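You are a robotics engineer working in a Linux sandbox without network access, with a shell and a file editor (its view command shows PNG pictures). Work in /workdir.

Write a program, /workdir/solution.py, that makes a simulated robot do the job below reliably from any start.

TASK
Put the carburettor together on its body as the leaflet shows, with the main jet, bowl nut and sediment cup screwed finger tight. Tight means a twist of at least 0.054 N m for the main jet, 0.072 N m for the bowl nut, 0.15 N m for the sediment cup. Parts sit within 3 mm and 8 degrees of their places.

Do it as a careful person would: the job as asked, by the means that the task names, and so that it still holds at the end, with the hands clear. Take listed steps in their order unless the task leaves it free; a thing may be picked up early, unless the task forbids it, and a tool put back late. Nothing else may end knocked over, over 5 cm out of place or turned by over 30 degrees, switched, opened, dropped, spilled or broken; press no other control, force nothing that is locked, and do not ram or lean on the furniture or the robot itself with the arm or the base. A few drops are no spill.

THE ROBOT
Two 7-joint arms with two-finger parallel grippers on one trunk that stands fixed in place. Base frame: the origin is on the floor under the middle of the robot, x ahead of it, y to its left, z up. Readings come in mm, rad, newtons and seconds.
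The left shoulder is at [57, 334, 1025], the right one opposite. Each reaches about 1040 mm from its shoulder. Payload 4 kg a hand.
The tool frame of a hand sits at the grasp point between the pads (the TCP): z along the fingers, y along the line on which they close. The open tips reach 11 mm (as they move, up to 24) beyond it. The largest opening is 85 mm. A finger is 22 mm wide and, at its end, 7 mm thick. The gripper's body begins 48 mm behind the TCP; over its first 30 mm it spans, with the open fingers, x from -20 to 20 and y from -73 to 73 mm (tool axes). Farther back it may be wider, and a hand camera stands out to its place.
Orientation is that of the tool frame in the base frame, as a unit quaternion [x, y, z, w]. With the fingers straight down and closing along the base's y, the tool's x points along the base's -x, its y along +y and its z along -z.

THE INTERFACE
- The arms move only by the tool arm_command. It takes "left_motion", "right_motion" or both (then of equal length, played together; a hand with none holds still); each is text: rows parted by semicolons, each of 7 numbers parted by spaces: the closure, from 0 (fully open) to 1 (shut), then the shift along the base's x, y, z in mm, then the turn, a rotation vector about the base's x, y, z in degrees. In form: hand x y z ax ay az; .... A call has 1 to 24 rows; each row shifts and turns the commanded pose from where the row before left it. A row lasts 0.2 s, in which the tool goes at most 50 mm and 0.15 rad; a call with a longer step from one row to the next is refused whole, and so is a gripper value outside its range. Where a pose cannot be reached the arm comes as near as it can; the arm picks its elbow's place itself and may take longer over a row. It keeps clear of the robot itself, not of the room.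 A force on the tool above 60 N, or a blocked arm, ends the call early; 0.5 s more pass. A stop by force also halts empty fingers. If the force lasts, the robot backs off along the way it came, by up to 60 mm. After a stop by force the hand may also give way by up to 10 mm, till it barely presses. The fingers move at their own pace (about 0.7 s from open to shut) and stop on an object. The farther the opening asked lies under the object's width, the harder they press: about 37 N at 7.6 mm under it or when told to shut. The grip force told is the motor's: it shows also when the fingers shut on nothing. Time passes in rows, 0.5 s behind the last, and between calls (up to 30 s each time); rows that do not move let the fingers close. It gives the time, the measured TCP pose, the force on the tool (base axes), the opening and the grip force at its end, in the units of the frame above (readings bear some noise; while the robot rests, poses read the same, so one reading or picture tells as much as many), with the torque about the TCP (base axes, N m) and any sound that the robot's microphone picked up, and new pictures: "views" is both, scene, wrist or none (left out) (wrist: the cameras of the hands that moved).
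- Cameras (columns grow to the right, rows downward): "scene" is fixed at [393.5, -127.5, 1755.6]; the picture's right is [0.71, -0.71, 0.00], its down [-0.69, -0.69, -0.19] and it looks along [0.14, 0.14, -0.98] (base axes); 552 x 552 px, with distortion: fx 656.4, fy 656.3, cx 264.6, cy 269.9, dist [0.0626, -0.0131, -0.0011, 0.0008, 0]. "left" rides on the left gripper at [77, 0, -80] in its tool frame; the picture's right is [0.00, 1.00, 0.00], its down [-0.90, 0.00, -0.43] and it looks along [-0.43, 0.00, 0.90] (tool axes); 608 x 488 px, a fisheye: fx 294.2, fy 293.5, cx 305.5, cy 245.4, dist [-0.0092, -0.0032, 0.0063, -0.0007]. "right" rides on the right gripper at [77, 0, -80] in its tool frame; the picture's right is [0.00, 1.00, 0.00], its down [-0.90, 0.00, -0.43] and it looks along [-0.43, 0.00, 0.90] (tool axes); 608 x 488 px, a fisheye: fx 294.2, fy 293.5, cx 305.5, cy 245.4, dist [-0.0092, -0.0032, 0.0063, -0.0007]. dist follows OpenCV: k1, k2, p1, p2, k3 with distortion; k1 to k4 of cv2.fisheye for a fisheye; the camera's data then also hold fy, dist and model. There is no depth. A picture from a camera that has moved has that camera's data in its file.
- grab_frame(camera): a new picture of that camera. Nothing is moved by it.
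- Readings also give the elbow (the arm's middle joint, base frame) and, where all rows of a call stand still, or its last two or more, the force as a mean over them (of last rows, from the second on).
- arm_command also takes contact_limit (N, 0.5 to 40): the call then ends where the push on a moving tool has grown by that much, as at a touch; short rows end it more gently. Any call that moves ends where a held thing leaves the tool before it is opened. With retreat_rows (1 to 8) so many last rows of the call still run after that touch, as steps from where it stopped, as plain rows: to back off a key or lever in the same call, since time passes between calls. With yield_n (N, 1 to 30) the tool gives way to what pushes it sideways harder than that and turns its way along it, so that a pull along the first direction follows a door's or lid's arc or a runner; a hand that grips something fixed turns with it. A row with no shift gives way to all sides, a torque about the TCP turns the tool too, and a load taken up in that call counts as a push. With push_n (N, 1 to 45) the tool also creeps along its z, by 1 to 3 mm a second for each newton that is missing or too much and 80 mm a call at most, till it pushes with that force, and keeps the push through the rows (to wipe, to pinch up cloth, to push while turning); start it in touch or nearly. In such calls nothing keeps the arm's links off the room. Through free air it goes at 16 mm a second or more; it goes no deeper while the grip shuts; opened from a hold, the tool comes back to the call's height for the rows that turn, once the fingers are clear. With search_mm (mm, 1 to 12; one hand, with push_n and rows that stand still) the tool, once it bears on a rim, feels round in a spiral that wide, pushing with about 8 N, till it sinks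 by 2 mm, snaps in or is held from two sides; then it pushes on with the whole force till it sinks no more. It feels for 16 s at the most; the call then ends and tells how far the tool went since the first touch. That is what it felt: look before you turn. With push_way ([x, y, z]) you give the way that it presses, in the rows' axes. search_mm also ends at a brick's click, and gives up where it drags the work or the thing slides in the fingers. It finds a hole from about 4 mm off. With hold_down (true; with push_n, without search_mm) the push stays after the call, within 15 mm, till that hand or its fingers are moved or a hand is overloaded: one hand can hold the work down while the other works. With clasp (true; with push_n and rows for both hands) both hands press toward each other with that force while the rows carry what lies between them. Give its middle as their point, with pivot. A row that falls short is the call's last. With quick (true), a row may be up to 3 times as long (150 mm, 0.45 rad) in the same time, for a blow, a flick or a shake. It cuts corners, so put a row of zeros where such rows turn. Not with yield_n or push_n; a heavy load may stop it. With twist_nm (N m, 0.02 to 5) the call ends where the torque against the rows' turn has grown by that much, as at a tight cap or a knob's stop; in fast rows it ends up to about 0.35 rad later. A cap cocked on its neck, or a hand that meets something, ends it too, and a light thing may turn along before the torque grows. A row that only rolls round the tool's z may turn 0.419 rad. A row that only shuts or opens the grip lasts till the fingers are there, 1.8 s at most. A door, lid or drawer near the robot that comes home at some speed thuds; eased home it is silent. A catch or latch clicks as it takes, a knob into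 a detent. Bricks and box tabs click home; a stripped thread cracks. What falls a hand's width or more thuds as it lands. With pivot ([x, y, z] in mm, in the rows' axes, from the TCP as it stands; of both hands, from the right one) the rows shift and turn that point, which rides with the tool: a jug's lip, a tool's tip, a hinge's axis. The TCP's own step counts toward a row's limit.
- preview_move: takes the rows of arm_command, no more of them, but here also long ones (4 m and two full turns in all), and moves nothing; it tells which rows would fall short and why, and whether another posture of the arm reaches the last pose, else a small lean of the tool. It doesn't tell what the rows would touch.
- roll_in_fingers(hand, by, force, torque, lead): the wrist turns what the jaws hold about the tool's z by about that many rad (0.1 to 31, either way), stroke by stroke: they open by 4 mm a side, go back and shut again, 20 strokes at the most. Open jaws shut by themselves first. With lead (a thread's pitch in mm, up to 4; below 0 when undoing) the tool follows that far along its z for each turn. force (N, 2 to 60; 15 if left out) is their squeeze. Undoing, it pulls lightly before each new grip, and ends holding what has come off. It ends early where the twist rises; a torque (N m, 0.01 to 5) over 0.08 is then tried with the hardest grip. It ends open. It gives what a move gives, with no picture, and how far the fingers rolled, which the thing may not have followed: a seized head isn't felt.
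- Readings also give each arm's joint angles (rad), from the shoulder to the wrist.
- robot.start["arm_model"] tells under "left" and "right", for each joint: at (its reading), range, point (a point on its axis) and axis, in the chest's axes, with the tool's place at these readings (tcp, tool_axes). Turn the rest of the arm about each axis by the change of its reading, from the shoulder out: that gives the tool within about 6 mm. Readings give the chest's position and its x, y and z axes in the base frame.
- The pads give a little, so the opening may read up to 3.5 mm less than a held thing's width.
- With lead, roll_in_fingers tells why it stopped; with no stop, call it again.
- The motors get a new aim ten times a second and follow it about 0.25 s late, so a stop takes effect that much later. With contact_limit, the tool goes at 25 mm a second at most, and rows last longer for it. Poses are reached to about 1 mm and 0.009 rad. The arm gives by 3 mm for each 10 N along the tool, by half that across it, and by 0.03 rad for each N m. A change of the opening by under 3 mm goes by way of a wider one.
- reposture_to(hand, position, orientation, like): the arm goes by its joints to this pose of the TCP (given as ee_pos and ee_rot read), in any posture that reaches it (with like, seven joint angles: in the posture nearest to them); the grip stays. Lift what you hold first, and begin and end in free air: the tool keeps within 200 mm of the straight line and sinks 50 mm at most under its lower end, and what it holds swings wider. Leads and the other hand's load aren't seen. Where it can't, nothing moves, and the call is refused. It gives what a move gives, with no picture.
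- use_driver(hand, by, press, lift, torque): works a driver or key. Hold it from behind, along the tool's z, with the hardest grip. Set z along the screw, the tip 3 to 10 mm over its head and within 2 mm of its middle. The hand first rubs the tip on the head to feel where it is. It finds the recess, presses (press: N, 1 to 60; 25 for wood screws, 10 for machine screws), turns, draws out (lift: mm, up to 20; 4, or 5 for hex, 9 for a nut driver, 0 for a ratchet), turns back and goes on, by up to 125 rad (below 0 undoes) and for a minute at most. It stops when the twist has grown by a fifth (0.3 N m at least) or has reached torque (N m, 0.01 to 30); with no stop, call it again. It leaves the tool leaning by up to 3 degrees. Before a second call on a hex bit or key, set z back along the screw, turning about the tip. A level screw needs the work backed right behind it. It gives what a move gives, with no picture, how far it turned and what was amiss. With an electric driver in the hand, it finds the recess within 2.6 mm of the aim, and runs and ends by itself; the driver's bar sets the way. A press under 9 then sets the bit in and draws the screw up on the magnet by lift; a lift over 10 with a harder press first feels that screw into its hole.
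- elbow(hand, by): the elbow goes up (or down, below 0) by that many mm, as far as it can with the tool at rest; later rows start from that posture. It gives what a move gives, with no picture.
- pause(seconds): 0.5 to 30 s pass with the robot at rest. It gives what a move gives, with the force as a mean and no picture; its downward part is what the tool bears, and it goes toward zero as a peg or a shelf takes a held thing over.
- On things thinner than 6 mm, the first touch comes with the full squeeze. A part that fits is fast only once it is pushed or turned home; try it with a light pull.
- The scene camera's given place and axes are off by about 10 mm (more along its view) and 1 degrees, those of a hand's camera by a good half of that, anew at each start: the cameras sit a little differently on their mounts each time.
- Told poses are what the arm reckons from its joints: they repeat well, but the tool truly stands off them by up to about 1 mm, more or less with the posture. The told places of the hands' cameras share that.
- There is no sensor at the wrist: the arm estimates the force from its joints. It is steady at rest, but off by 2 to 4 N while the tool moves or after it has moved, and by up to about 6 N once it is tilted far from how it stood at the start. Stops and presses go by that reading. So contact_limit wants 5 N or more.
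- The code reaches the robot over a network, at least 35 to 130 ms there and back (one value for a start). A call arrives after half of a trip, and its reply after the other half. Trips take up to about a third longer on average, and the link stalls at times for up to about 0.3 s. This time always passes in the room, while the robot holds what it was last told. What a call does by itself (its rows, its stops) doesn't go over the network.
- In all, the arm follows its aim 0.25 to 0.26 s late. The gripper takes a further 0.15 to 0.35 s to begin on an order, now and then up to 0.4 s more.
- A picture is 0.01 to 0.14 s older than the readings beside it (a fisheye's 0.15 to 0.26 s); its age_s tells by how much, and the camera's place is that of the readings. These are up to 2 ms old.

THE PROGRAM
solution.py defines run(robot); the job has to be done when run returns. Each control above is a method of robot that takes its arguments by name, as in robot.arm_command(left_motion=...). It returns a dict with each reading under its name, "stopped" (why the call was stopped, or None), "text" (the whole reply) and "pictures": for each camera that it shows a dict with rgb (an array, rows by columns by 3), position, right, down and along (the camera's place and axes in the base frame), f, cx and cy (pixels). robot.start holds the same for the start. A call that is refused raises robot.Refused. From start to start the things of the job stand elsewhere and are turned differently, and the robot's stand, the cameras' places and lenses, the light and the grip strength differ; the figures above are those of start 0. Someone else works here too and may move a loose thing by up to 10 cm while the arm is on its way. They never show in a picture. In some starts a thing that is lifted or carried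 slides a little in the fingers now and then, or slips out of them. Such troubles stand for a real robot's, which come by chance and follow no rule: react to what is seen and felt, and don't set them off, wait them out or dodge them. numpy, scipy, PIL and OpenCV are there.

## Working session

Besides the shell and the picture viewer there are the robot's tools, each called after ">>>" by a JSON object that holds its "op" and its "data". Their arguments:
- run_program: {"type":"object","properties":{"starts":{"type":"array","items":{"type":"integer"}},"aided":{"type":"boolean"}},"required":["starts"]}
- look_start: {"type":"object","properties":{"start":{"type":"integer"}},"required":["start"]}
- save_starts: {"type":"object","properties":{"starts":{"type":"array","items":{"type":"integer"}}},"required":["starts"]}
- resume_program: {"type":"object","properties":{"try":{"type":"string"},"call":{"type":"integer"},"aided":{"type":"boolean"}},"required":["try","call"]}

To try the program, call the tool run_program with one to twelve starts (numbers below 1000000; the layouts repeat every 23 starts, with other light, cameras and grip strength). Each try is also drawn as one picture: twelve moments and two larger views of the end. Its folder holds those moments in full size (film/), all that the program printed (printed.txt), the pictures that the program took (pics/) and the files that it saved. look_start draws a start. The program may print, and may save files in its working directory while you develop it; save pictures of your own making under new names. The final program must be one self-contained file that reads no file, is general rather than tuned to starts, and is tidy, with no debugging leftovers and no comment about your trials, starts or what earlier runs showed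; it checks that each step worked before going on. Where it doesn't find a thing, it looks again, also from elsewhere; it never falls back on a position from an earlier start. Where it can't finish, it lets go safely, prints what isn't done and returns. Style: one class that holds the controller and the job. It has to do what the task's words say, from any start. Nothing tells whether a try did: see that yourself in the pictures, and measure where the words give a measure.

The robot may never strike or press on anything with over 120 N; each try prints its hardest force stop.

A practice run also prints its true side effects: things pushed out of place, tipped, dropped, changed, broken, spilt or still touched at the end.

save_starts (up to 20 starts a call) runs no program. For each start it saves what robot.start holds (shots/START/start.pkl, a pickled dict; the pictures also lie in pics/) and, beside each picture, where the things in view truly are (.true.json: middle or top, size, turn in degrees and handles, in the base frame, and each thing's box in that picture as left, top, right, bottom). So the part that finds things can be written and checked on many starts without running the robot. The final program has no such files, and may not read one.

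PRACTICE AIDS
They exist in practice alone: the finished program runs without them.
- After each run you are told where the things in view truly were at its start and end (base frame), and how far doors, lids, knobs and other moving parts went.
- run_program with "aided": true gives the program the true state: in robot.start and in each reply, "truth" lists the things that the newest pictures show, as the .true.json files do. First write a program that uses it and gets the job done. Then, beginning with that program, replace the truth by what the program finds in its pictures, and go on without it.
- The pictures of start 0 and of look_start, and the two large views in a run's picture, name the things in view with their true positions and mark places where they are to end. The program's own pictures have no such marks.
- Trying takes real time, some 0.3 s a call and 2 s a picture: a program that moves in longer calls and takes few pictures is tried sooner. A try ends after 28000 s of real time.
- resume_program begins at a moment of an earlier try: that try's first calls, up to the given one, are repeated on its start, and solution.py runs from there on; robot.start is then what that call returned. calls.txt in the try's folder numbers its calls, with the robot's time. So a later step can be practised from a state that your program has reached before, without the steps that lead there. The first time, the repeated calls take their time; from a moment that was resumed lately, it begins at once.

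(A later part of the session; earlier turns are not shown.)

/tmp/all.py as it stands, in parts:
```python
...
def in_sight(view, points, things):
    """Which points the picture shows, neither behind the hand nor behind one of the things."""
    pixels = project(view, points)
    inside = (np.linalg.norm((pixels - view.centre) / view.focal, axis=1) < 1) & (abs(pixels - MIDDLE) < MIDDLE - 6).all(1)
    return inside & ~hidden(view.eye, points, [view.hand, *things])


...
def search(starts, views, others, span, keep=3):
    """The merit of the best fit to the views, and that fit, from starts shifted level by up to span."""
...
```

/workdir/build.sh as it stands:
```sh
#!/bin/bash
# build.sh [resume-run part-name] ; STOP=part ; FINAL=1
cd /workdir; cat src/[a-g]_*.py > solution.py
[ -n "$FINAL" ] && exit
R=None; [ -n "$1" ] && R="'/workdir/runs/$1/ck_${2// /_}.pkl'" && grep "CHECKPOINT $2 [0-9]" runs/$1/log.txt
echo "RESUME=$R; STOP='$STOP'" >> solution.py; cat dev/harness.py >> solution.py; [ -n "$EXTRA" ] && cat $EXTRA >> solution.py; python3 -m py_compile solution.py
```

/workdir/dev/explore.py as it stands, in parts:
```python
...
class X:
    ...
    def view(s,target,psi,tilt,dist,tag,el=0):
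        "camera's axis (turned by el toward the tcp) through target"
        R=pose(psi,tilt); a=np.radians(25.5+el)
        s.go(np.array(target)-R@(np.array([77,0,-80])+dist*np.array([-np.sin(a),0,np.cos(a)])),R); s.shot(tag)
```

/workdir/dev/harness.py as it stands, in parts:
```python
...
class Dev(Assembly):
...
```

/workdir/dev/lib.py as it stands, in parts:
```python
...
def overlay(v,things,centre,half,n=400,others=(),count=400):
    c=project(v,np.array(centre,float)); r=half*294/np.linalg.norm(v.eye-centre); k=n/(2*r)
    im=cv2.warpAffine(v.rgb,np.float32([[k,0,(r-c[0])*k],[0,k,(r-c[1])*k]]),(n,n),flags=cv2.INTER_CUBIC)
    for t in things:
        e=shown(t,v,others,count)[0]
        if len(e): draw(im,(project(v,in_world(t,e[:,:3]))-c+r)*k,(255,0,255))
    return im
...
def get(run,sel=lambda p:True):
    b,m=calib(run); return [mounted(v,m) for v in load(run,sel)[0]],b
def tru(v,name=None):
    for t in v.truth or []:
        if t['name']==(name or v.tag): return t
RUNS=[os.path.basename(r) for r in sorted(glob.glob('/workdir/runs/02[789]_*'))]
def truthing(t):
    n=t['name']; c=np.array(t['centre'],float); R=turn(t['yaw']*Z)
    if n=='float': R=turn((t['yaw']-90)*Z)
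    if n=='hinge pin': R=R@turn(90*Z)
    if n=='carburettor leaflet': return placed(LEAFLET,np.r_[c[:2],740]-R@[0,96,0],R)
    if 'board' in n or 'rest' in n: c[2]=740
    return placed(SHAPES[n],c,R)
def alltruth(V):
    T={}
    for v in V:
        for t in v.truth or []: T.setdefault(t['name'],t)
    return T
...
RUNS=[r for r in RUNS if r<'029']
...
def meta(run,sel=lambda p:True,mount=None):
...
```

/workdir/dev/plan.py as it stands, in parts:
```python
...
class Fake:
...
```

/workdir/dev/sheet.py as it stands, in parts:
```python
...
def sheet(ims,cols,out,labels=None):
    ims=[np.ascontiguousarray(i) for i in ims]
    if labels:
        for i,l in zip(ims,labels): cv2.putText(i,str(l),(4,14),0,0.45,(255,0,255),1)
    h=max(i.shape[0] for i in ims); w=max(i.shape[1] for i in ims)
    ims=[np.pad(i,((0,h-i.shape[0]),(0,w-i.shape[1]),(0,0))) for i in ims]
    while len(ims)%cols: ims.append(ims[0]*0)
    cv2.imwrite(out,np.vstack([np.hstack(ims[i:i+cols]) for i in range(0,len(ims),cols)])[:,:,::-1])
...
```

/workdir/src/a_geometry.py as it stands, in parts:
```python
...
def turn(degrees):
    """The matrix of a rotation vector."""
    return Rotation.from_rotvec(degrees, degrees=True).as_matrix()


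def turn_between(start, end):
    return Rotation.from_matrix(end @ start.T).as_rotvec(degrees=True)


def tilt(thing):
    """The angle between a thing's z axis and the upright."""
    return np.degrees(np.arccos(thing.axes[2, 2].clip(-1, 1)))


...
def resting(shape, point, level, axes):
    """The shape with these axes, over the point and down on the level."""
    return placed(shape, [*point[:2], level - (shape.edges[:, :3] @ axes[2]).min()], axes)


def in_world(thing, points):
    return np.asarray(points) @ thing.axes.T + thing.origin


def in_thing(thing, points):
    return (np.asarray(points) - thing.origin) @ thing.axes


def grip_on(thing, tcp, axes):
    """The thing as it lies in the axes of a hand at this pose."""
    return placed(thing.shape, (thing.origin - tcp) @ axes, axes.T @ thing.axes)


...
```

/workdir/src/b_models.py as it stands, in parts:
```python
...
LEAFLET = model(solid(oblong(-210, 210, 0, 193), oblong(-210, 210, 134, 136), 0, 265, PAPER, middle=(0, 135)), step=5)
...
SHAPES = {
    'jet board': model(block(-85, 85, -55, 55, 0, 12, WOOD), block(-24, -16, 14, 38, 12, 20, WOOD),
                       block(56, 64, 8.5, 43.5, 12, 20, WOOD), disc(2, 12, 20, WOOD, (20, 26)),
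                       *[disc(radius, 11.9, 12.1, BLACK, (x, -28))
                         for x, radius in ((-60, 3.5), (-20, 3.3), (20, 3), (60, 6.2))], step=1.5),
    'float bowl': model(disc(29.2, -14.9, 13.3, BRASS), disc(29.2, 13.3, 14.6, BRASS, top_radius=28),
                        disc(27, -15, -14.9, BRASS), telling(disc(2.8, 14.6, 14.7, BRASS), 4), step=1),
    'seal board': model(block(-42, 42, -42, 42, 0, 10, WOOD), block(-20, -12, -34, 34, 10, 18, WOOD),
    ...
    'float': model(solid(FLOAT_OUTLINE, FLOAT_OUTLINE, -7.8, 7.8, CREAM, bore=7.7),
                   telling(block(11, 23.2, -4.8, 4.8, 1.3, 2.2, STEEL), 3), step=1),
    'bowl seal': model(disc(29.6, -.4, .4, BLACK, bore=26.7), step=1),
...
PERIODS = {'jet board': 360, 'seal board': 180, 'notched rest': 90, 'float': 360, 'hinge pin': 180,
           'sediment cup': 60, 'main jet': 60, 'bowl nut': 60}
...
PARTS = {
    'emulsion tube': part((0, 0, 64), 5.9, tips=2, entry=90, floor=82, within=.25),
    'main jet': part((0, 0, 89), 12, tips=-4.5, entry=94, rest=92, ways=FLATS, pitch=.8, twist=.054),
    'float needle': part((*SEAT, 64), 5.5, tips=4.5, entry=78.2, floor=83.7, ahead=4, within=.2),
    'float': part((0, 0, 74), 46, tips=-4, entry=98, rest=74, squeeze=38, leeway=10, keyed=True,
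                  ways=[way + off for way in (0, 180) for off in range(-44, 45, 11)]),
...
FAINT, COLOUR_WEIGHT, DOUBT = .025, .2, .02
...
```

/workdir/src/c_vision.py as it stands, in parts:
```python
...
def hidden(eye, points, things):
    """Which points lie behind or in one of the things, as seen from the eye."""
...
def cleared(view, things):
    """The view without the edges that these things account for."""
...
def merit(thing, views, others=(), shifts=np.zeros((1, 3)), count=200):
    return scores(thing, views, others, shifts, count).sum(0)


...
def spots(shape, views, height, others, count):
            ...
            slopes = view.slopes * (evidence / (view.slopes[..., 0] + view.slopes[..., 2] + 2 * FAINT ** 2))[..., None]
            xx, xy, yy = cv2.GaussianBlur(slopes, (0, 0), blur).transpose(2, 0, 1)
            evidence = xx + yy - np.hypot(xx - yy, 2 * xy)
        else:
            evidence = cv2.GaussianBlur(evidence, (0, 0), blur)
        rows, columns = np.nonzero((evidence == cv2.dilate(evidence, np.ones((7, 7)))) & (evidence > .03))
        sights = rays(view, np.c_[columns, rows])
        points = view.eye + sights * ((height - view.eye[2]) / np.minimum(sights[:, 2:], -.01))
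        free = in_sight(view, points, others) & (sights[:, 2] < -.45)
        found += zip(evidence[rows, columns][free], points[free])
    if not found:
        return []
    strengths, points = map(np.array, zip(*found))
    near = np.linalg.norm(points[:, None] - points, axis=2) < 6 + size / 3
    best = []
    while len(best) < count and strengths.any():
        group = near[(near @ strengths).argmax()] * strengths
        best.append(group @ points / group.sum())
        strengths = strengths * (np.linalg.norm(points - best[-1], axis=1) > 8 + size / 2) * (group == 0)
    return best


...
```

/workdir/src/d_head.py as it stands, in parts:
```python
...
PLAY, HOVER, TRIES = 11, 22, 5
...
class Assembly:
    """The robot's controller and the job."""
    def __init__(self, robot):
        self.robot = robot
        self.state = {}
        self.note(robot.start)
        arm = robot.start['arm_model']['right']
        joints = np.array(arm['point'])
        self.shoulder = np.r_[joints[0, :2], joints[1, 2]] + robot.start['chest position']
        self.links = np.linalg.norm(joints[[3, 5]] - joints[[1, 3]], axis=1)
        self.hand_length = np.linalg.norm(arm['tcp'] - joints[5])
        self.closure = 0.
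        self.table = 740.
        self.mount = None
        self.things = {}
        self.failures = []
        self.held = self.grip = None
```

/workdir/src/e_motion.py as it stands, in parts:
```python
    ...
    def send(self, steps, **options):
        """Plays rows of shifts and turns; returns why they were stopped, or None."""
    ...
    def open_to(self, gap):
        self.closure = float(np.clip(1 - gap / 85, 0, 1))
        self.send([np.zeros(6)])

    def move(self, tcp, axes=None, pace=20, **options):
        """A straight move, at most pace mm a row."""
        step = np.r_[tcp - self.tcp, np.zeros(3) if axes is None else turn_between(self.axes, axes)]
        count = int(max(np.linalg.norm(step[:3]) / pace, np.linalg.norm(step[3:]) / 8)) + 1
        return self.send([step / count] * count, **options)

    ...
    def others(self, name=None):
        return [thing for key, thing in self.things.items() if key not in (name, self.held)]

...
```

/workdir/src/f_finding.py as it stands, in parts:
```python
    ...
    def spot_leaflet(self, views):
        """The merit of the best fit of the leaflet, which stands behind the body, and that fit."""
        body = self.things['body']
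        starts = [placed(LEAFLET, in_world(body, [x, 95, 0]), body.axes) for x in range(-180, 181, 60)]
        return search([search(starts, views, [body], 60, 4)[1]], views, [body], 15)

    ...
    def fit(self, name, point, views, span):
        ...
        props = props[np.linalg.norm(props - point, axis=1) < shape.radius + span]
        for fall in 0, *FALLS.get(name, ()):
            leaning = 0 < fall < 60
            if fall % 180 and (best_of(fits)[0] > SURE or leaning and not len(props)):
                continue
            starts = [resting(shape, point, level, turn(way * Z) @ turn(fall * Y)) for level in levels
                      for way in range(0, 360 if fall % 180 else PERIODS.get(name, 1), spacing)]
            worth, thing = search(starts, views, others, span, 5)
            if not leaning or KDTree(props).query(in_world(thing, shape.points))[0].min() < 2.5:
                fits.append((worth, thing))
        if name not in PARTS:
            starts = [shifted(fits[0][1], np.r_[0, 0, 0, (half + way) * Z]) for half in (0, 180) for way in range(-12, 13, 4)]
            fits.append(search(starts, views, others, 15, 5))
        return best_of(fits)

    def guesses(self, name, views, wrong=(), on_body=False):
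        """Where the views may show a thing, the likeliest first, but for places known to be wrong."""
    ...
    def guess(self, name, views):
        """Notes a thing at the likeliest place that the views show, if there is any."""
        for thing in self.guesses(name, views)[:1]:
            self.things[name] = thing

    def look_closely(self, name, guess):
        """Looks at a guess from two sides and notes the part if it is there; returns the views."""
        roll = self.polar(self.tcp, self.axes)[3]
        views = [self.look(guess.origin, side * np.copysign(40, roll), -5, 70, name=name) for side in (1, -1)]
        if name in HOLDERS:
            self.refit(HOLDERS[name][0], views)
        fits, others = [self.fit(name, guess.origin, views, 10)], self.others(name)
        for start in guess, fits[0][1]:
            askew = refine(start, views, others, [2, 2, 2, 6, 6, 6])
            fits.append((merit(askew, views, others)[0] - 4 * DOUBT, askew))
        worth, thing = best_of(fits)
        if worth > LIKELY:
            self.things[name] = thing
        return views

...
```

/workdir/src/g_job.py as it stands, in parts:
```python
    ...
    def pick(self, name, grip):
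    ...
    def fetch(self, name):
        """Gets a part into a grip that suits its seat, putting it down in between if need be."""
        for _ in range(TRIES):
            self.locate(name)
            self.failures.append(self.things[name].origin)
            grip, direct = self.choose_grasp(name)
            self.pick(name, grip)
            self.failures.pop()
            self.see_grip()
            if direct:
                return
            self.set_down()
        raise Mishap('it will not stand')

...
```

```bash
cd /workdir/dev; cat > t1.py <<'E'
from lib import *
from plan import Fake
s=Assembly(Fake(13)); V=meta('029_start13',lambda p:p['n']<52 and 'survey' in p['stack']); s.things={'body':V[-1].things['body']}; s.table=s.things['body'].origin[2]
w,s.things['leaflet']=s.spot_leaflet(V); T=V[-1].p['truth']
for n in SHAPES:
    if n not in('fuel strainer','float needle'): s.things[n]=truthing(T[n])
ims=[]; f0=s.fit
def fit(n,p,views,span):
    r=f0(n,p,views,span); print(n,p.round(),'%.2f'%r[0],(r[1].origin-T[n]['centre']).round(),round(tilt(r[1])))
    if r[0]>.12:
        W=sorted(views,key=lambda v:np.linalg.norm(v.eye-p)+500*(not in_sight(v,p[None]+10*Z,s.others(n))[0]))[:3]
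        ims.extend(overlay(v,[r[1]],r[1].origin,30,200,s.others(n),60) for v in W)
    return r
s.fit=fit
for n in 'fuel strainer','float needle': s.guesses(n,V)
V=meta('029_start18',lambda p:p['part'] in('float bowl') and 'look_closely' in p['stack'])[-2:]
t=search([resting(SHAPES['float bowl'],V[0].p['truth']['float bowl']['centre'],740.26,turn(180*Y))],V,[],10,5)[1]
ims+=[overlay(v,[t],t.origin,36,200,count=100) for v in V]
sheet(ims,9,'/workdir/v/a.png')
E
python3 t1.py
```

```text
fuel strainer [ 749. -188.  750.] 0.00 [ 416. -283.   -5.] 90
fuel strainer [ 651. -110.  750.] 0.04 [ 320. -211.   -5.] 90
fuel strainer [ 776. -348.  750.] 0.01 [ 442. -448.    1.] 46
fuel strainer [834. -97. 750.] 0.00 [ 508. -191.   -5.] 90
fuel strainer [796. -67. 750.] -0.00 [ 460. -155.   -5.] 90
fuel strainer [788.   6. 750.] 0.13 [456. -84.   0.] 0
fuel strainer [ 805. -204.  750.] -0.02 [ 481. -303.   -5.] 90
fuel strainer [ 634. -245.  750.] 0.05 [ 312. -351.   -5.] 90
float needle [ 747. -186.  750.] 0.28 [0. 0. 0.] 0
float needle [671. 123. 750.] 0.18 [-78. 307.  -2.] 45
float needle [788.   5. 750.] 0.29 [ 50. 186.  -1.] 39
float needle [847. -53. 750.] 0.29 [ 94. 142.  -1.] 38
float needle [ 648. -106.  750.] 0.13 [-101.   78.    0.] 0
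float needle [729.  64. 750.] 0.26 [ -7. 242.  -1.] 44
float needle [795. -66. 750.] 0.16 [ 51. 120.   0.] 0
float needle [835. -98. 750.] 0.16 [91. 81.  0.] 0Traceback (most recent call last):
  File "/workdir/dev/t1.py", line 16, in <module>
    V=meta('029_start18',lambda p:p['part'] in('float bowl') and 'look_closely' in p['stack'])[-2:]
      ~~~~^^^^^^^^^^^^^^^^^^^^^^^^^^^^^^^^^^^^^^^^^^^^^^^^^^^^^^^^^^^^^^^^^^^^^^^^^^^^^^^^^^^^
  File "/workdir/dev/lib.py", line 58, in meta
    if not sel(p): continue
           ~~~^^^
  File "/workdir/dev/t1.py", line 16, in <lambda>
    V=meta('029_start18',lambda p:p['part'] in('float bowl') and 'look_closely' in p['stack'])[-2:]
                                  ^^^^^^^^^^^^^^^^^^^^^^^^^^
TypeError: 'in <string>' requires string as left operand, not NoneType
```

```bash
cd /workdir/dev; sed -i "s/p\['part'\] in('float bowl')/p['part']=='float bowl'/" t1.py; python3 t1.py >/dev/null && echo ok
```

```text
ok
```

View /workdir/v/a.png

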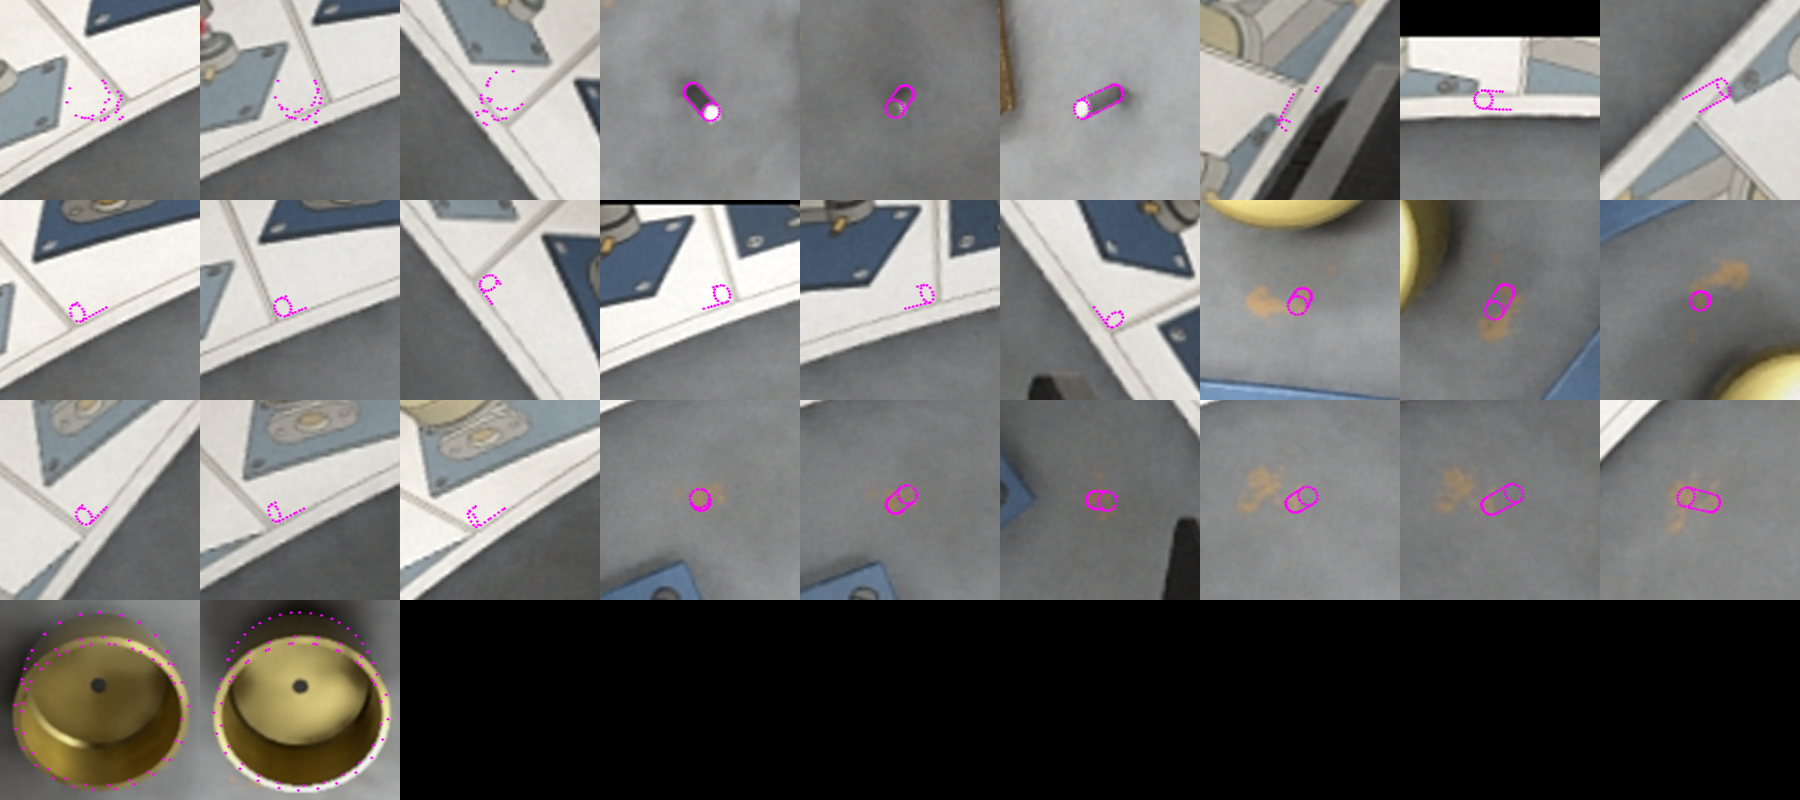

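```bash
cd /workdir && cat > dev/sub.py <<'E'
def sub(f,*pairs):
    s=open('/workdir/src/'+f).read()
    for a,b in pairs:
        assert s.count(a)==1,(f,a,s.count(a))
        s=s.replace(a,b)
    open('/workdir/src/'+f,'w').write(s)
E
cd dev && python3 - <<'E'
from sub import sub
sub('a_geometry.py',("def grip_on(",'''def sunk(thing, others):
    """The share of a thing that lies well inside the others."""
    points = in_world(thing, thing.shape.points[::3])
    inside = np.zeros(len(points), bool)
    for other in others:
        for normals, reaches in other.shape.hulls:
            inside |= (in_thing(other, points) @ normals.T < reaches - 1.5).all(1)
    return inside.mean()


def grip_on('''))
sub('b_models.py',("BRASS), 4), step=1)","BRASS), 9), step=1)"),("STEEL), 3), step=1)","STEEL), 5), step=1)"))
sub('f_finding.py',("""            if not leaning or KDTree(props).query(in_world(thing, shape.points))[0].min() < 2.5:
                fits.append((worth, thing))""","""            afloat = leaning and KDTree(props).query(in_world(thing, shape.points))[0].min() > 2.5
            fits.append((worth - afloat - 2 * sunk(thing, others), thing))"""),
("fits.append((merit(askew, views, others)[0] - 4 * DOUBT, askew))","fits.append((merit(askew, views, others)[0] - 4 * DOUBT - 2 * sunk(askew, others), askew))"))
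sub('c_vision.py',("""        free = in_sight(view, points, others) & (sights[:, 2] < -.45)
""","""        free = in_sight(view, points - 12 * sights, others) & (sights[:, 2] < -.45)
        free &= ~hidden(view.eye, points + 15 * sights, [other for other in others if other.shape is LEAFLET])
"""),("""    near = np.linalg.norm(points[:, None]""","""    strengths /= np.sqrt(1 + sum(in_sight(view, points + 10 * Z, others) for view in views))
    near = np.linalg.norm(points[:, None]"""))
E
cat > t1.py <<'E'
from lib import *
from plan import Fake
s=Assembly(Fake(18)); V=meta('029_start18',lambda p:p['part'] in('float','float bowl') and 'look_closely' in p['stack'])
for a,b in zip(V[::2],V[1::2]):
    n=a.p['part']; T=b.p['truth'][n]; s.things=dict(b.things); s.table=s.things['body'].origin[2]; o=s.others(n); W=[cleared(v,o) for v in (a,b)]
    print(n,T['tilt'],np.array([search([resting(SHAPES[n],T['centre'],s.table,turn(w*Z)@turn(f*Y)) for w in range(0,PERIODS.get(n,1),10)],W,o,10,5)[0] for f in (0,180)]))
for run in RUNS:
  for n in 'float','float bowl':
    V,body=get(run,lambda p:p['tag']==n); 
    if len(V)<2: continue
    T=tru(V[0]); print(run[-2:],n[-4:],np.array([search([resting(SHAPES[n],T['centre'],body.origin[2],turn(w*Z)@turn(f*Y)) for w in range(0,PERIODS.get(n,1),10)],V[:2],[body],10,5)[0] for f in (0,180)]),end='; ')
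print()
E
cat > t3.py <<'E'
# survey detection on stored runs
from lib import *
from plan import Fake
for run in sys.argv[1:]:
    k=int(run.split('start')[1])%23; s=Assembly(Fake(k))
    if run<'029': V,body=get(run,lambda p:p['tag'] in('body','survey')); T=alltruth(V)
    else: V=meta(run,lambda p:'survey' in p['stack']); body=V[-1].things['body']; T=V[-1].p['truth']
    s.things={'body':body}; s.table=body.origin[2]; t0=time.time()
    w,s.things['leaflet']=s.spot_leaflet(V); o=['%s leaflet %.2f %.0f'%(run,w,np.linalg.norm(in_world(s.things['leaflet'],[0,96,133])-T['carburettor leaflet']['centre']))]
    for n in SHAPES:
        s.guess(n,V)
        if n not in T: o.append(n+' unseen')
        elif n not in s.things: o.append(n+' MISSING')
        else:
            e=np.linalg.norm((s.things[n].origin-T[n]['centre'])[:2]); tl=tilt(s.things[n])
            if e>3 or abs(tl-T[n]['tilt'])>16: o.append('%s off %.0f tilt %.0f/%.0f'%(n,e,tl,T[n]['tilt']))
    print('; '.join(o),'%.0fs'%(time.time()-t0),flush=True)
E
python3 t1.py; (python3 t3.py 029_start13 027_start1 028_start0 028_start11 028_start15 > /tmp/o1 & python3 t3.py 029_start18 027_start8 028_start16 028_start20 028_start9 > /tmp/o2; wait); cat /tmp/o1 /tmp/o2
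```

```text
float 0 [0.6 0.4]
float bowl 0 [0.48 0.37]
float bowl 180 [0.37 0.4 ]
float bowl 180 [0.36 0.43]
t1 loat [0.51 0.49]; t1 bowl [0.49 0.38]; t8 loat [0.54 0.44]; t8 bowl [0.39 0.3 ]; t0 loat [0.58 0.55]; t0 bowl [0.1  0.08]; 11 loat [0.52 0.26]; 11 bowl [0.4  0.33]; 15 loat [0.51 0.4 ]; 15 bowl [0.46 0.35]; 16 loat [0.5 0.4]; 16 bowl [0.48 0.42]; 20 loat [0.53 0.42]; 20 bowl [0.51 0.4 ]; t9 loat [0.43 0.35]; t9 bowl [0.43 0.34]; 
Still running in the background as job /tmp/bash_jobs.1000/6315aa8df09c (pid 5315).
```

```bash
cat /tmp/o1 /tmp/o2
```

```text
029_start13 leaflet 0.50 2 84s
027_start1 leaflet 0.49 3; float off 1 tilt 180/0 85s
028_start0 leaflet 0.44 10; float MISSING 107s
028_start11 leaflet 0.53 2 152s
028_start15 leaflet 0.43 0 108s
029_start18 leaflet 0.49 2 115s
027_start8 leaflet 0.42 2; jet board off 43 tilt 0/0; fibre washer off 3 tilt 0/0; bowl nut off 16 tilt 50/0; emulsion tube off 508 tilt 38/0 128s
028_start16 leaflet 0.48 2 126s
028_start20 leaflet 0.57 2; bowl nut off 719 tilt 90/0 124s
028_start9 leaflet 0.45 2 107s
```

```bash
cd /workdir/dev && python3 - <<'E'
from sub import sub
sub('f_finding.py',("""            fits.append((worth - afloat - 2 * sunk(thing, others), thing))""","""            unlikely = fall == 180 and name not in self.handled
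            fits.append((worth - afloat - 2 * sunk(thing, others) - 4 * DOUBT * unlikely, thing))"""))
sub('d_head.py',("        self.failures = []\n","        self.failures = []\n        self.handled = set()\n"))
sub('g_job.py',("""            self.pick(name, grip)
""","""            self.handled.add(name)
            self.pick(name, grip)
"""))
E
cat > x_twist.py <<'E'
def tighten(s,name):
    spec=PARTS[name]
    def stroke(n,k,step=3): 
        a=s.axes; r=s.send([np.r_[0,0,0,step*s.axes[:,2]]]*n,twist_nm=k*spec.twist); print('TW',name,'gap',s.gap,'k',k,'stopped',bool(r),'deg %.1f'%np.linalg.norm(turn_between(a,s.axes)),s.T[name]['yaw'])
        return a
    s.open_to(spec.width+PLAY)
    for k in 1,1,1.3,1.3:
        s.move(s.tcp,stroke(10,k))
    for k in 1.3,1.6,2,2.5,1.3:
        s.open_to(0); a=stroke(10,k); s.open_to(spec.width+PLAY); s.move(s.tcp,a)
    return Assembly.tighten(s,name)
Dev.tighten=tighten
E
cd .. && EXTRA=dev/x_twist.py ./build.sh
```

```text
(no output)
```

>>> {"op": "run_program", "data": {"starts": [13,4], "aided": true}}

```text
start 13: the program ran to its end; ended at 661 s after 350 calls; force stops 0; side effects: none; picture: runs/030_start13/film.png
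truly, at the start (base frame, mm): emulsion tube middle [696.0, -124.0, 750.0], turned 49.0 degrees; float needle middle [747.0, -186.0, 750.0], turned -122.0 degrees; float middle [570.0, 86.0, 748.0], turned -89.0 degrees; hinge pin middle [564.0, -90.0, 755.0], turned -22.0 degrees; bowl seal middle [783.0, -270.0, 759.0], turned -40.0 degrees; float bowl middle [617.0, -150.0, 755.0], turned 63.0 degrees; fibre washer middle [461.0, 77.0, 761.0], turned -46.0 degrees; fuel strainer middle [329.0, 95.0, 751.0], turned -37.0 degrees; cup seal middle [517.0, 19.0, 761.0], turned -46.0 degrees; main jet middle [384.0, 149.0, 754.0], turned -119.0 degrees; bowl nut middle [590.0, -25.0, 745.0], turned 49.0 degrees; sediment cup middle [760.0, -375.0, 756.0], turned 120.0 degrees; jet board middle [456.0, 45.0, 750.0], turned -46.0 degrees; notched rest middle [564.0, -90.0, 747.0], turned -22.0 degrees
truly, at the end (base frame, mm): float middle [679.0, -36.0, 814.0], turned -45.0 degrees; hinge pin middle [686.0, -83.0, 748.0], turned -129.0 degrees; bowl seal middle [783.0, -270.0, 759.0], turned -40.0 degrees; float bowl middle [617.0, -150.0, 755.0], turned 63.0 degrees; fibre washer middle [461.0, 77.0, 761.0], turned -46.0 degrees; fuel strainer middle [329.0, 95.0, 751.0], turned -37.0 degrees; cup seal middle [517.0, 19.0, 761.0], turned -46.0 degrees; main jet middle [679.0, -35.0, 829.0], turned -104.0 degrees; bowl nut middle [590.0, -25.0, 745.0], turned 49.0 degrees; sediment cup middle [760.0, -375.0, 756.0], turned 120.0 degrees; carburettor leaflet middle [824.0, 97.0, 873.0], turned -45.0 degrees; notched rest middle [564.0, -90.0, 747.0], turned -22.0 degrees; seal board middle [783.0, -270.0, 749.0], turned -40.0 degrees; door lever middle [357.0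, 585.0, 1021.0], turned to -0.0 degrees (shut 0.0, open 40.0); jet board middle [456.0, 45.0, 750.0], turned -46.0 degrees
truly, parts that move: door lever turns from 0 (shut) to 40 (open) degrees: -0 at the start, -0 to -0 on the way, -0 at the end

start 4: the program ran to its end; ended at 775 s after 420 calls; force stops 0; side effects: none; picture: runs/030_start4/film.png
truly, at the start (base frame, mm): emulsion tube middle [243.0, -246.0, 750.0], turned -101.0 degrees; float needle middle [281.0, -599.0, 750.0], turned -16.0 degrees; float middle [474.0, -246.0, 748.0], turned -174.0 degrees; hinge pin middle [306.0, -532.0, 755.0], turned -73.0 degrees; bowl seal middle [389.0, -694.0, 759.0], turned -79.0 degrees; float bowl middle [382.0, -850.0, 755.0], turned 51.0 degrees; fibre washer middle [373.0, -295.0, 761.0], turned -85.0 degrees; fuel strainer middle [538.0, -201.0, 751.0], turned -178.0 degrees; cup seal middle [380.0, -375.0, 761.0], turned -85.0 degrees; main jet middle [438.0, -317.0, 754.0], turned -172.0 degrees; bowl nut middle [259.0, -356.0, 745.0], turned -134.0 degrees; sediment cup middle [247.0, -626.0, 756.0], turned -74.0 degrees; door lever middle [616.0, 162.0, 1021.0], turned to -0.0 degrees (shut 0.0, open 40.0); carburettor leaflet middle [594.0, -520.0, 873.0], turned -90.0 degrees; jet board middle [349.0, -318.0, 750.0], turned -85.0 degrees; notched rest middle [306.0, -532.0, 747.0], turned -73.0 degrees
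truly, at the end (base frame, mm): emulsion tube middle [405.0, -505.0, 804.0], turned -56.0 degrees; float needle middle [390.0, -504.0, 804.0], turned 33.0 degrees; float middle [406.0, -505.0, 814.0], turned -90.0 degrees; hinge pin middle [385.0, -505.0, 819.0], turned 91.0 degrees; bowl seal middle [389.0, -694.0, 759.0], turned -79.0 degrees; float bowl middle [382.0, -850.0, 755.0], turned 51.0 degrees; fibre washer middle [373.0, -295.0, 761.0], turned -85.0 degrees; fuel strainer middle [538.0, -201.0, 751.0], turned -178.0 degrees; cup seal middle [380.0, -375.0, 761.0], turned -85.0 degrees; main jet middle [405.0, -505.0, 829.0], turned -151.0 degrees; bowl nut middle [259.0, -356.0, 745.0], turned -134.0 degrees; sediment cup middle [247.0, -626.0, 756.0], turned -74.0 degrees; seal board middle [389.0, -694.0, 749.0], turned -79.0 degrees; notched rest middle [306.0, -532.0, 747.0], turned -73.0 degrees; door middle [616.0, 450.0, 999.0], turned to 0.0 degrees (shut 0.0, open 100.0)
truly, parts that move: door lever turns from 0 (shut) to 40 (open) degrees: -0 at the start, -0 to -0 on the way, -0 at the end; door turns from 0 (shut) to 100 (open) degrees: 0 at the start, 0 to 0 on the way, 0 at the end
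```

```bash
cd /workdir; grep -v '^   #' runs/030_start13/log.txt | awk '/= survey/,0' | grep -v '^> \|= fit -\|= fit 0.0' | cut -c1-175
```

```text
= survey [678.71 -35.54 740.06] [   3.7   -28.1  -115.57   -0.19    0.63    0.4 ] table 740.06 missing []
CHECKPOINT emulsion tube 49 cpu 93 real 165
= fit 0.35 emulsion tube at [ 695.59 -124.45  749.86] tilt 0 | err [-0.4 -0.5 -0.1] true tilt 0
= choose_grasp emulsion tube direct True [-0.07  0.   26.15] [60.  2.]
= see_grip [-0.51 -0.01 26.75] [ 3.3 -0. ] merit 0.25 emulsion tube at [ 694.86 -124.17  774.34] tilt 1 | err [-0.1 -0.2  0.3] true tilt 1
= see_grip [-0.84  0.05 26.75] [2.7 0. ] merit 0.26 emulsion tube at [678.62 -36.   851.94] tilt 0 | err [-0.4 -0.  -0.1] true tilt 1
= see_grip [-0.77  0.07 26.75] [2.3 0. ] merit 0.27 emulsion tube at [679.48 -35.96 837.95] tilt 1 | err [-0.5 -1.  -0.1] true tilt 1
CHECKPOINT main jet 82 cpu 100 real 237
= fit 0.30 main jet at [383.51 149.09 754.06] tilt 0 | err [-0.5  0.1  0.1] true tilt 0
= choose_grasp main jet direct True [ 0.   0.  19.7] [-30.   0.]
= see_grip [-0.48  0.09 18.64] [-0.1  0. ] merit 0.24 main jet at [383.37 149.02 779.56] tilt 0 | err [0.4 0.  0.6] true tilt 0
= see_grip [-0.43  0.11 18.64] [-0.3  0. ] merit 0.20 main jet at [678.25 -35.73 856.36] tilt 0 | err [ 0.3 -0.7  0.4] true tilt 0
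= see_grip [-0.31  0.12 18.65] [-0.1  0.1] merit 0.21 main jet at [679.55 -35.25 841.86] tilt 0 | err [ 0.6 -0.3 -0.1] true tilt 0
TW main jet gap 23.1 k 1 stopped True deg 12.5 -104.0
TW main jet gap 23.1 k 1 stopped True deg 2.2 -104.0
TW main jet gap 23.1 k 1.3 stopped False deg 29.9 -104.0
TW main jet gap 23.1 k 1.3 stopped True deg 12.5 -104.0
TW main jet gap 12.1 k 1.3 stopped True deg 1.5 -104.0
TW main jet gap 12.3 k 1.6 stopped True deg 3.2 -104.0
TW main jet gap 12.1 k 2 stopped True deg 0.7 -104.0
TW main jet gap 12.3 k 2.5 stopped True deg 2.4 -104.0
TW main jet gap 12.1 k 1.3 stopped True deg 1.4 -104.0
SEAT main jet 0.34 [-0.21  0.05  0.06] tilt 0.8 | true (array([-0.17,  0.59, -0.06]), 0)
SEAT main jet 0.28 [-0.17  0.11  0.15] tilt 0.7 | true (array([-0.17,  0.59, -0.06]), 0)
CHECKPOINT float needle 154 cpu 105 real 462
= fit 0.33 float needle at [ 746.95 -185.78  750.06] tilt 0 | err [-0.   0.2  0.1] true tilt 0
= choose_grasp float needle direct True [ 4.   -0.   28.64] [10.  0.]
= see_grip [ 3.42  0.36 28.73] [-2.1 -0. ] merit 0.34 float needle at [ 746.02 -185.85  774.46] tilt 2 | err [-1.   0.2  0.5] true tilt 1
= see_grip [ 3.17  0.3  28.73] [-3.2 -0. ] merit 0.31 float needle at [667.79 -46.07 840.18] tilt 1 | err [-0.2 -0.1  0.2] true tilt 2
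= see_grip [ 3.17  0.24 28.72] [-3.3 -0. ] merit 0.21 float needle at [668.15 -46.9  826.46] tilt 1 | err [ 0.1 -0.9 -0.5] true tilt 3
SEAT float needle 0.28 [-0.03  0.48 -0.01] tilt 1.0 | true (array([ 0.56, -0.18, -0.06]), 0)
SEAT float needle 0.21 [-0.1   0.28  0.96] tilt 0.8 | true (array([ 0.56, -0.18, -0.06]), 0)
CHECKPOINT float 189 cpu 109 real 521
= fit 0.52 float at [570.45  85.37 747.85] tilt 0 | err [ 0.5 -0.6 -0.1] true tilt 0
= choose_grasp float direct True [ 0.    0.   17.42] [-158.    0.]
= see_grip [-1.01  0.12 17.54] [1.5 0.1] merit 0.52 float at [569.8   85.28 772.25] tilt 1 | err [-0.2 -0.7  0.3] true tilt 0
= see_grip [-0.92  0.07 17.55] [2.2 0.1] merit 0.48 float at [678.02 -34.74 860.44] tilt 1 | err [ 0.   0.3 -0.6] true tilt 2
= see_grip [-0.93  0.1  17.54] [2.5 0.1] merit 0.50 float at [679.32 -35.91 845.93] tilt 1 | err [ 0.3  0.1 -0.1] true tilt 2
SEAT float 0.57 [0.21 0.17 1.35] tilt 1.3 | true (array([ 0.54, -0.12, -0.06]), 0)
CHECKPOINT hinge pin 222 cpu 113 real 579
= fit 0.42 hinge pin at [564.78 -91.81 755.12] tilt 0 | err [ 0.8 -1.8  0.1] true tilt 15
= choose_grasp hinge pin direct True [ 5.   -0.   19.69] [0. 0.]
= SLID [ 4.56 -0.   27.3 ] [-14.8  -0.2] hinge pin at [564.95 -92.9  771.99] tilt 15 | err [-1.1 -1.9 -9. ] true tilt 18
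hinge pin: it has slid in the fingers
= fit 0.51 hinge pin at [ 672.51 -245.22  741.42] tilt 0 | err [ 1.5 -0.2 -0.6] true tilt 105
= choose_grasp hinge pin direct True [ 5.  -0.  23.1] [-180.    0.]
= see_grip [ 4.34  0.   22.68] [-0. -0.] merit 0.52 hinge pin at [ 672.95 -244.42  761.93] tilt 0 | err [-0.  -0.4 -0.1] true tilt 105
= see_grip [ 4.3   0.   22.68] [ 0.1 -0. ] merit 0.43 hinge pin at [664.06 -50.2  846.82] tilt 0 | err [ 0.1 -0.2 -0.2] true tilt 105
= see_grip [ 4.05 -0.   22.68] [ 0.2 -0.1] merit 0.47 hinge pin at [664.61 -49.26 831.91] tilt 0 | err [-0.4 -0.3 -0.1] true tilt 105
SEAT hinge pin 0.33 [ 0.11  0.04 -0.21] tilt 0.1 | true (array([ 0.56, -0.22, -0.06]), 105)
SEAT hinge pin 0.31 [ 0.1  -0.24  5.33] tilt 0.3 | true (array([ 0.56, -0.22, -0.06]), 105)
SEAT hinge pin 0.30 [ 0.29 -0.21  5.06] tilt 0.2 | true (array([ 0.56, -0.22, -0.06]), 105)
hinge pin: it is not in its seat
= fit 0.18 hinge pin at [666.4  -49.37 817.69] tilt 0 | err [ 1.4  0.6 -1.3] true tilt 105
= choose_grasp hinge pin direct True [ 4.99  0.01 23.1 ] [180.  -1.]
hinge pin: the fingers missed it
= fit 0.22 hinge pin at [668.7  -36.51 823.29] tilt 0 | err [-17.3  46.5  75.3] true tilt 135
hinge pin: the hand cannot get at it
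= fit 0.24 hinge pin at [671.57 -26.57 823.3 ] tilt 0 | err [-14.4  56.4  75.3] true tilt 135
hinge pin: the hand cannot get at it
= fit 0.26 hinge pin at [709.84 -56.55 801.49] tilt 0 | err [23.8 26.4 53.5] true tilt 135
= fit 0.34 hinge pin at [715.82 -59.76 801.5 ] tilt 0 | err [29.8 23.2 53.5] true tilt 135
hinge pin: the hand cannot get at it
= fit 0.31 hinge pin at [714.55 -58.61 801.51] tilt 0 | err [28.6 24.4 53.5] true tilt 135
hinge pin: the hand cannot get at it
END cpu 137 real 791
```

```bash
cd /workdir && grep -h 'spot_' runs/030_start*/log.txt; grep -v '^   #' runs/030_start4/log.txt | awk '/= survey/,0' | grep -v '^> \|= fit -\|= fit 0.0' | cut -c1-175
```

```text
= spot_body 0.28 [679.85 -31.06 740.  ]
= spot_body 0.36 [682.44 -24.65 740.  ]
= spot_leaflet 0.49 [830.45 104.44 873.  ] true [824.0, 97.0, 873.0]
= spot_leaflet 0.48 [824.66  98.09 873.23] true [824.0, 97.0, 873.0]
= spot_body 0.26 [ 411.13 -508.    740.  ]
= spot_body 0.38 [ 410.82 -506.53  740.  ]
= spot_leaflet 0.45 [ 601.14 -521.79  873.  ] true [594.0, -520.0, 873.0]
= spot_leaflet 0.46 [ 596.52 -524.21  873.37] true [594.0, -520.0, 873.0]
= survey [ 405.62 -504.37  740.26] [ -0.64 -30.34 -98.64  -0.2    0.08  -0.04] table 740.26 missing []
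CHECKPOINT emulsion tube 51 cpu 113 real 186
= fit 0.36 emulsion tube at [ 243.22 -245.26  750.07] tilt 0 | err [0.2 0.7 0.1] true tilt 0
= choose_grasp emulsion tube direct False [ 0.52  0.   26.08] [ 20. -15.]
= see_grip [ 0.18 -0.04 25.77] [-13.5   0. ] merit 0.19 emulsion tube at [ 242.47 -244.87  774.96] tilt 1 | err [-0.5  0.1 -0. ] true tilt 1
emulsion tube: it slipped out of the fingers
= fit 0.29 emulsion tube at [ 251.09 -252.32  743.14] tilt 90 | err [0.1 0.7 0.1] true tilt 90
= fit 0.28 emulsion tube at [ 251.01 -252.14  743.14] tilt 90 | err [0.  0.9 0.1] true tilt 90
= fit 0.11 emulsion tube at [ 376.37 -288.72  755.09] tilt 90 | err [125.4 -35.7  12.1] true tilt 90
= fit 0.30 emulsion tube at [ 251.06 -252.    743.14] tilt 90 | err [0.1 1.  0.1] true tilt 90
= choose_grasp emulsion tube direct False [ 3.1  -0.   27.02] [ 0. 55.]
= see_grip [ 3.16 -0.04 26.96] [46.9 -0.1] merit 0.30 emulsion tube at [ 249.9  -251.69  768.15] tilt 90 | err [-0.1  1.3  0.2] true tilt 90
= fit 0.35 emulsion tube at [ 436.35 -161.18  750.07] tilt 0 | err [0.4 0.8 0.1] true tilt 180
= choose_grasp emulsion tube direct True [ 0.    0.   26.15] [30.  0.]
= see_grip [-0.17 -0.   25.83] [ 1.3 -0. ] merit 0.24 emulsion tube at [ 435.94 -161.08  774.97] tilt 1 | err [-0.1  0.9 -0. ] true tilt 179
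= see_grip [-0.3   0.02 25.83] [ 0.7 -0. ] merit 0.19 emulsion tube at [ 405.32 -504.72  852.17] tilt 1 | err [0.3 0.3 0.2] true tilt 178
= see_grip [-0.24  0.02 25.83] [ 0.3 -0.1] merit 0.17 emulsion tube at [ 406.17 -504.02  838.47] tilt 0 | err [ 0.2  1.  -0.5] true tilt 179
CHECKPOINT main jet 141 cpu 139 real 386
= fit 0.31 main jet at [ 438.11 -316.7   754.26] tilt 0 | err [0.1 0.3 0.3] true tilt 0
= choose_grasp main jet direct True [ 0.   0.  19.7] [-30.   0.]
= see_grip [-0.13 -0.09 19.14] [-0.6 -0. ] merit 0.29 main jet at [ 437.8  -316.51  778.46] tilt 1 | err [-0.2  1.5  0.5] true tilt 0
= see_grip [-0.16 -0.07 19.14] [-0.9 -0. ] merit 0.23 main jet at [ 405.74 -504.97  857.07] tilt 0 | err [0.7 0.  0.1] true tilt 1
= see_grip [-0.1  -0.11 19.14] [-1.4 -0.1] merit 0.23 main jet at [ 405.25 -503.86  841.97] tilt 0 | err [ 0.3  1.1 -0. ] true tilt 1
TW main jet gap 22.9 k 1 stopped False deg 29.7 -149.0
TW main jet gap 22.9 k 1 stopped False deg 30.2 -149.0
TW main jet gap 22.9 k 1.3 stopped False deg 30.0 -149.0
TW main jet gap 22.9 k 1.3 stopped False deg 30.3 -149.0
TW main jet gap 11.8 k 1.3 stopped True deg 2.5 -150.0
TW main jet gap 11.8 k 1.6 stopped True deg 2.3 -150.0
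TW main jet gap 11.8 k 2 stopped True deg 3.7 -151.0
TW main jet gap 11.8 k 2.5 stopped True deg 4.3 -151.0
TW main jet gap 11.8 k 1.3 stopped True deg 3.0 -151.0
SEAT main jet 0.32 [0.21 0.04 2.06] tilt 1.7 | true (array([ 0.63, -0.62, -0.26]), 0)
SEAT main jet 0.27 [-0.11  0.08  0.63] tilt 1.2 | true (array([ 0.63, -0.62, -0.26]), 0)
CHECKPOINT float needle 210 cpu 145 real 596
= fit 0.30 float needle at [ 282.08 -598.46  750.23] tilt 0 | err [1.1 0.5 0.2] true tilt 0
= choose_grasp float needle direct True [ 4.    0.   28.64] [-50.   0.]
= see_grip [ 3.55  0.12 29.09] [ 0.2 -0. ] merit 0.30 float needle at [ 281.63 -598.39  774.63] tilt 0 | err [0.6 0.6 0.6] true tilt 1
= see_grip [ 3.34  0.22 29.08] [-0.4 -0. ] merit 0.29 float needle at [ 390.15 -504.6   840.11] tilt 0 | err [0.1 0.4 0.1] true tilt 1
= see_grip [ 2.56  0.21 29.08] [-0.8 -0. ] merit 0.21 float needle at [ 389.95 -504.98  827.01] tilt 1 | err [-0.1  0.   0. ] true tilt 2
SEAT float needle 0.25 [ 0.67  0.06 -0.08] tilt 1.9 | true (array([ 0.6 , -0.12, -0.26]), 3)
SEAT float needle 0.26 [0.24 0.21 1.31] tilt 0.8 | true (array([ 0.6 , -0.12, -0.26]), 3)
CHECKPOINT float 255 cpu 150 real 659
= fit 0.49 float at [ 457.94 -311.56  748.07] tilt 0 | err [-0.1  0.4  0.1] true tilt 0
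= fit 0.55 float at [ 457.97 -311.47  748.06] tilt 0 | err [-0.   0.5  0.1] true tilt 0
= choose_grasp float direct True [ 0.    0.   17.42] [-158.    0.]
= see_grip [-0.31  0.04 18.34] [1.8 0.1] merit 0.44 float at [ 457.93 -311.5   772.46] tilt 2 | err [-0.1  0.5  0.5] true tilt 0
= see_grip [-0.39  0.01 18.35] [2.3 0.1] merit 0.52 float at [ 404.9  -503.74  860.65] tilt 0 | err [-0.1  0.3  0.7] true tilt 2
= see_grip [-0.46 -0.02 18.35] [2.6 0.1] merit 0.50 float at [ 406.08 -504.09  846.45] tilt 0 | err [0.1 0.9 0.5] true tilt 2
SEAT float 0.57 [ 0.04  0.43 -0.35] tilt 1.2 | true (array([ 0.63,  0.38, -0.26]), 0)
CHECKPOINT hinge pin 302 cpu 160 real 746
= fit 0.36 hinge pin at [ 305.66 -531.28  755.31] tilt 0 | err [-0.3  0.7  0.3] true tilt 15
= choose_grasp hinge pin direct True [ 5.    0.   19.69] [0. 0.]
= see_grip [ 4.84 -0.   19.18] [ 0. -0.] merit 0.58 hinge pin at [ 305.7  -529.92  779.9 ] tilt 0 | err [-0.3  0.1 -0.1] true tilt 15
= see_grip [ 5.04 -0.   19.19] [ 0.  -0.1] merit 0.43 hinge pin at [ 386.02 -505.43  847.23] tilt 0 | err [1.  0.6 0.2] true tilt 15
= see_grip [ 4.59 -0.   19.19] [ 0.1 -0.1] merit 0.51 hinge pin at [ 385.76 -504.73  832.53] tilt 0 | err [0.8 0.3 0.5] true tilt 15
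SEAT hinge pin 0.30 [ 0.3  -0.23  4.79] tilt 0.1 | true (array([ 0.6 , -0.92, -0.26]), 15)
SEAT hinge pin 0.35 [ 0.24 -0.34  5.56] tilt 0.4 | true (array([ 0.6 , -0.92, -0.26]), 15)
SEAT hinge pin 0.33 [ 0.39 -0.29  4.96] tilt 0.5 | true (array([ 0.6 , -0.92, -0.26]), 15)
hinge pin: it is not in its seat
= fit 0.12 hinge pin at [ 379.14 -513.19  801.7 ] tilt 0 | err [ -5.9  -8.2 -17.3] true tilt 15
= fit 0.13 hinge pin at [ 291.54 -539.93  755.4 ] tilt 0 | err [-93.5 -34.9 -63.6] true tilt 15
= fit 0.32 hinge pin at [ 400.01 -542.38  801.71] tilt 0 | err [ 15.  -37.4 -17.3] true tilt 15
= fit 0.26 hinge pin at [ 400.78 -550.59  801.67] tilt 0 | err [ 15.8 -45.6 -17.3] true tilt 15
hinge pin: the hand cannot get at it
= fit 0.52 hinge pin at [ 393.68 -547.42  747.69] tilt 0 | err [  8.7 -42.4 -71.3] true tilt 15
hinge pin: the hand cannot get at it
= fit 0.28 hinge pin at [ 399.47 -547.62  801.72] tilt 0 | err [ 14.5 -42.6 -17.3] true tilt 15
hinge pin: the hand cannot get at it
= fit 0.15 hinge pin at [ 292.65 -543.98  755.4 ] tilt 0 | err [-92.3 -39.  -63.6] true tilt 15
= fit 0.15 hinge pin at [ 472.78 -661.9   741.65] tilt 0 | err [  87.8 -156.9  -77.3] true tilt 15
= fit 0.14 hinge pin at [ 456.68 -598.65  741.65] tilt 0 | err [ 71.7 -93.7 -77.3] true tilt 15
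= fit 0.43 hinge pin at [ 205.52 -796.18  741.65] tilt 0 | err [-179.5 -291.2  -77.3] true tilt 15
= fit 0.35 hinge pin at [ 202.4  -805.73  741.72] tilt 0 | err [-182.6 -300.7  -77.3] true tilt 15
= choose_grasp hinge pin direct True [ 5.   0.  23.1] [-0.  0.]
hinge pin: the fingers missed it
= fit 0.33 hinge pin at [ 202.22 -809.35  741.71] tilt 0 | err [-182.8 -304.3  -77.3] true tilt 15
= choose_grasp hinge pin direct True [ 5.   0.  23.1] [0. 0.]
hinge pin: the fingers missed it
END cpu 183 real 917
```

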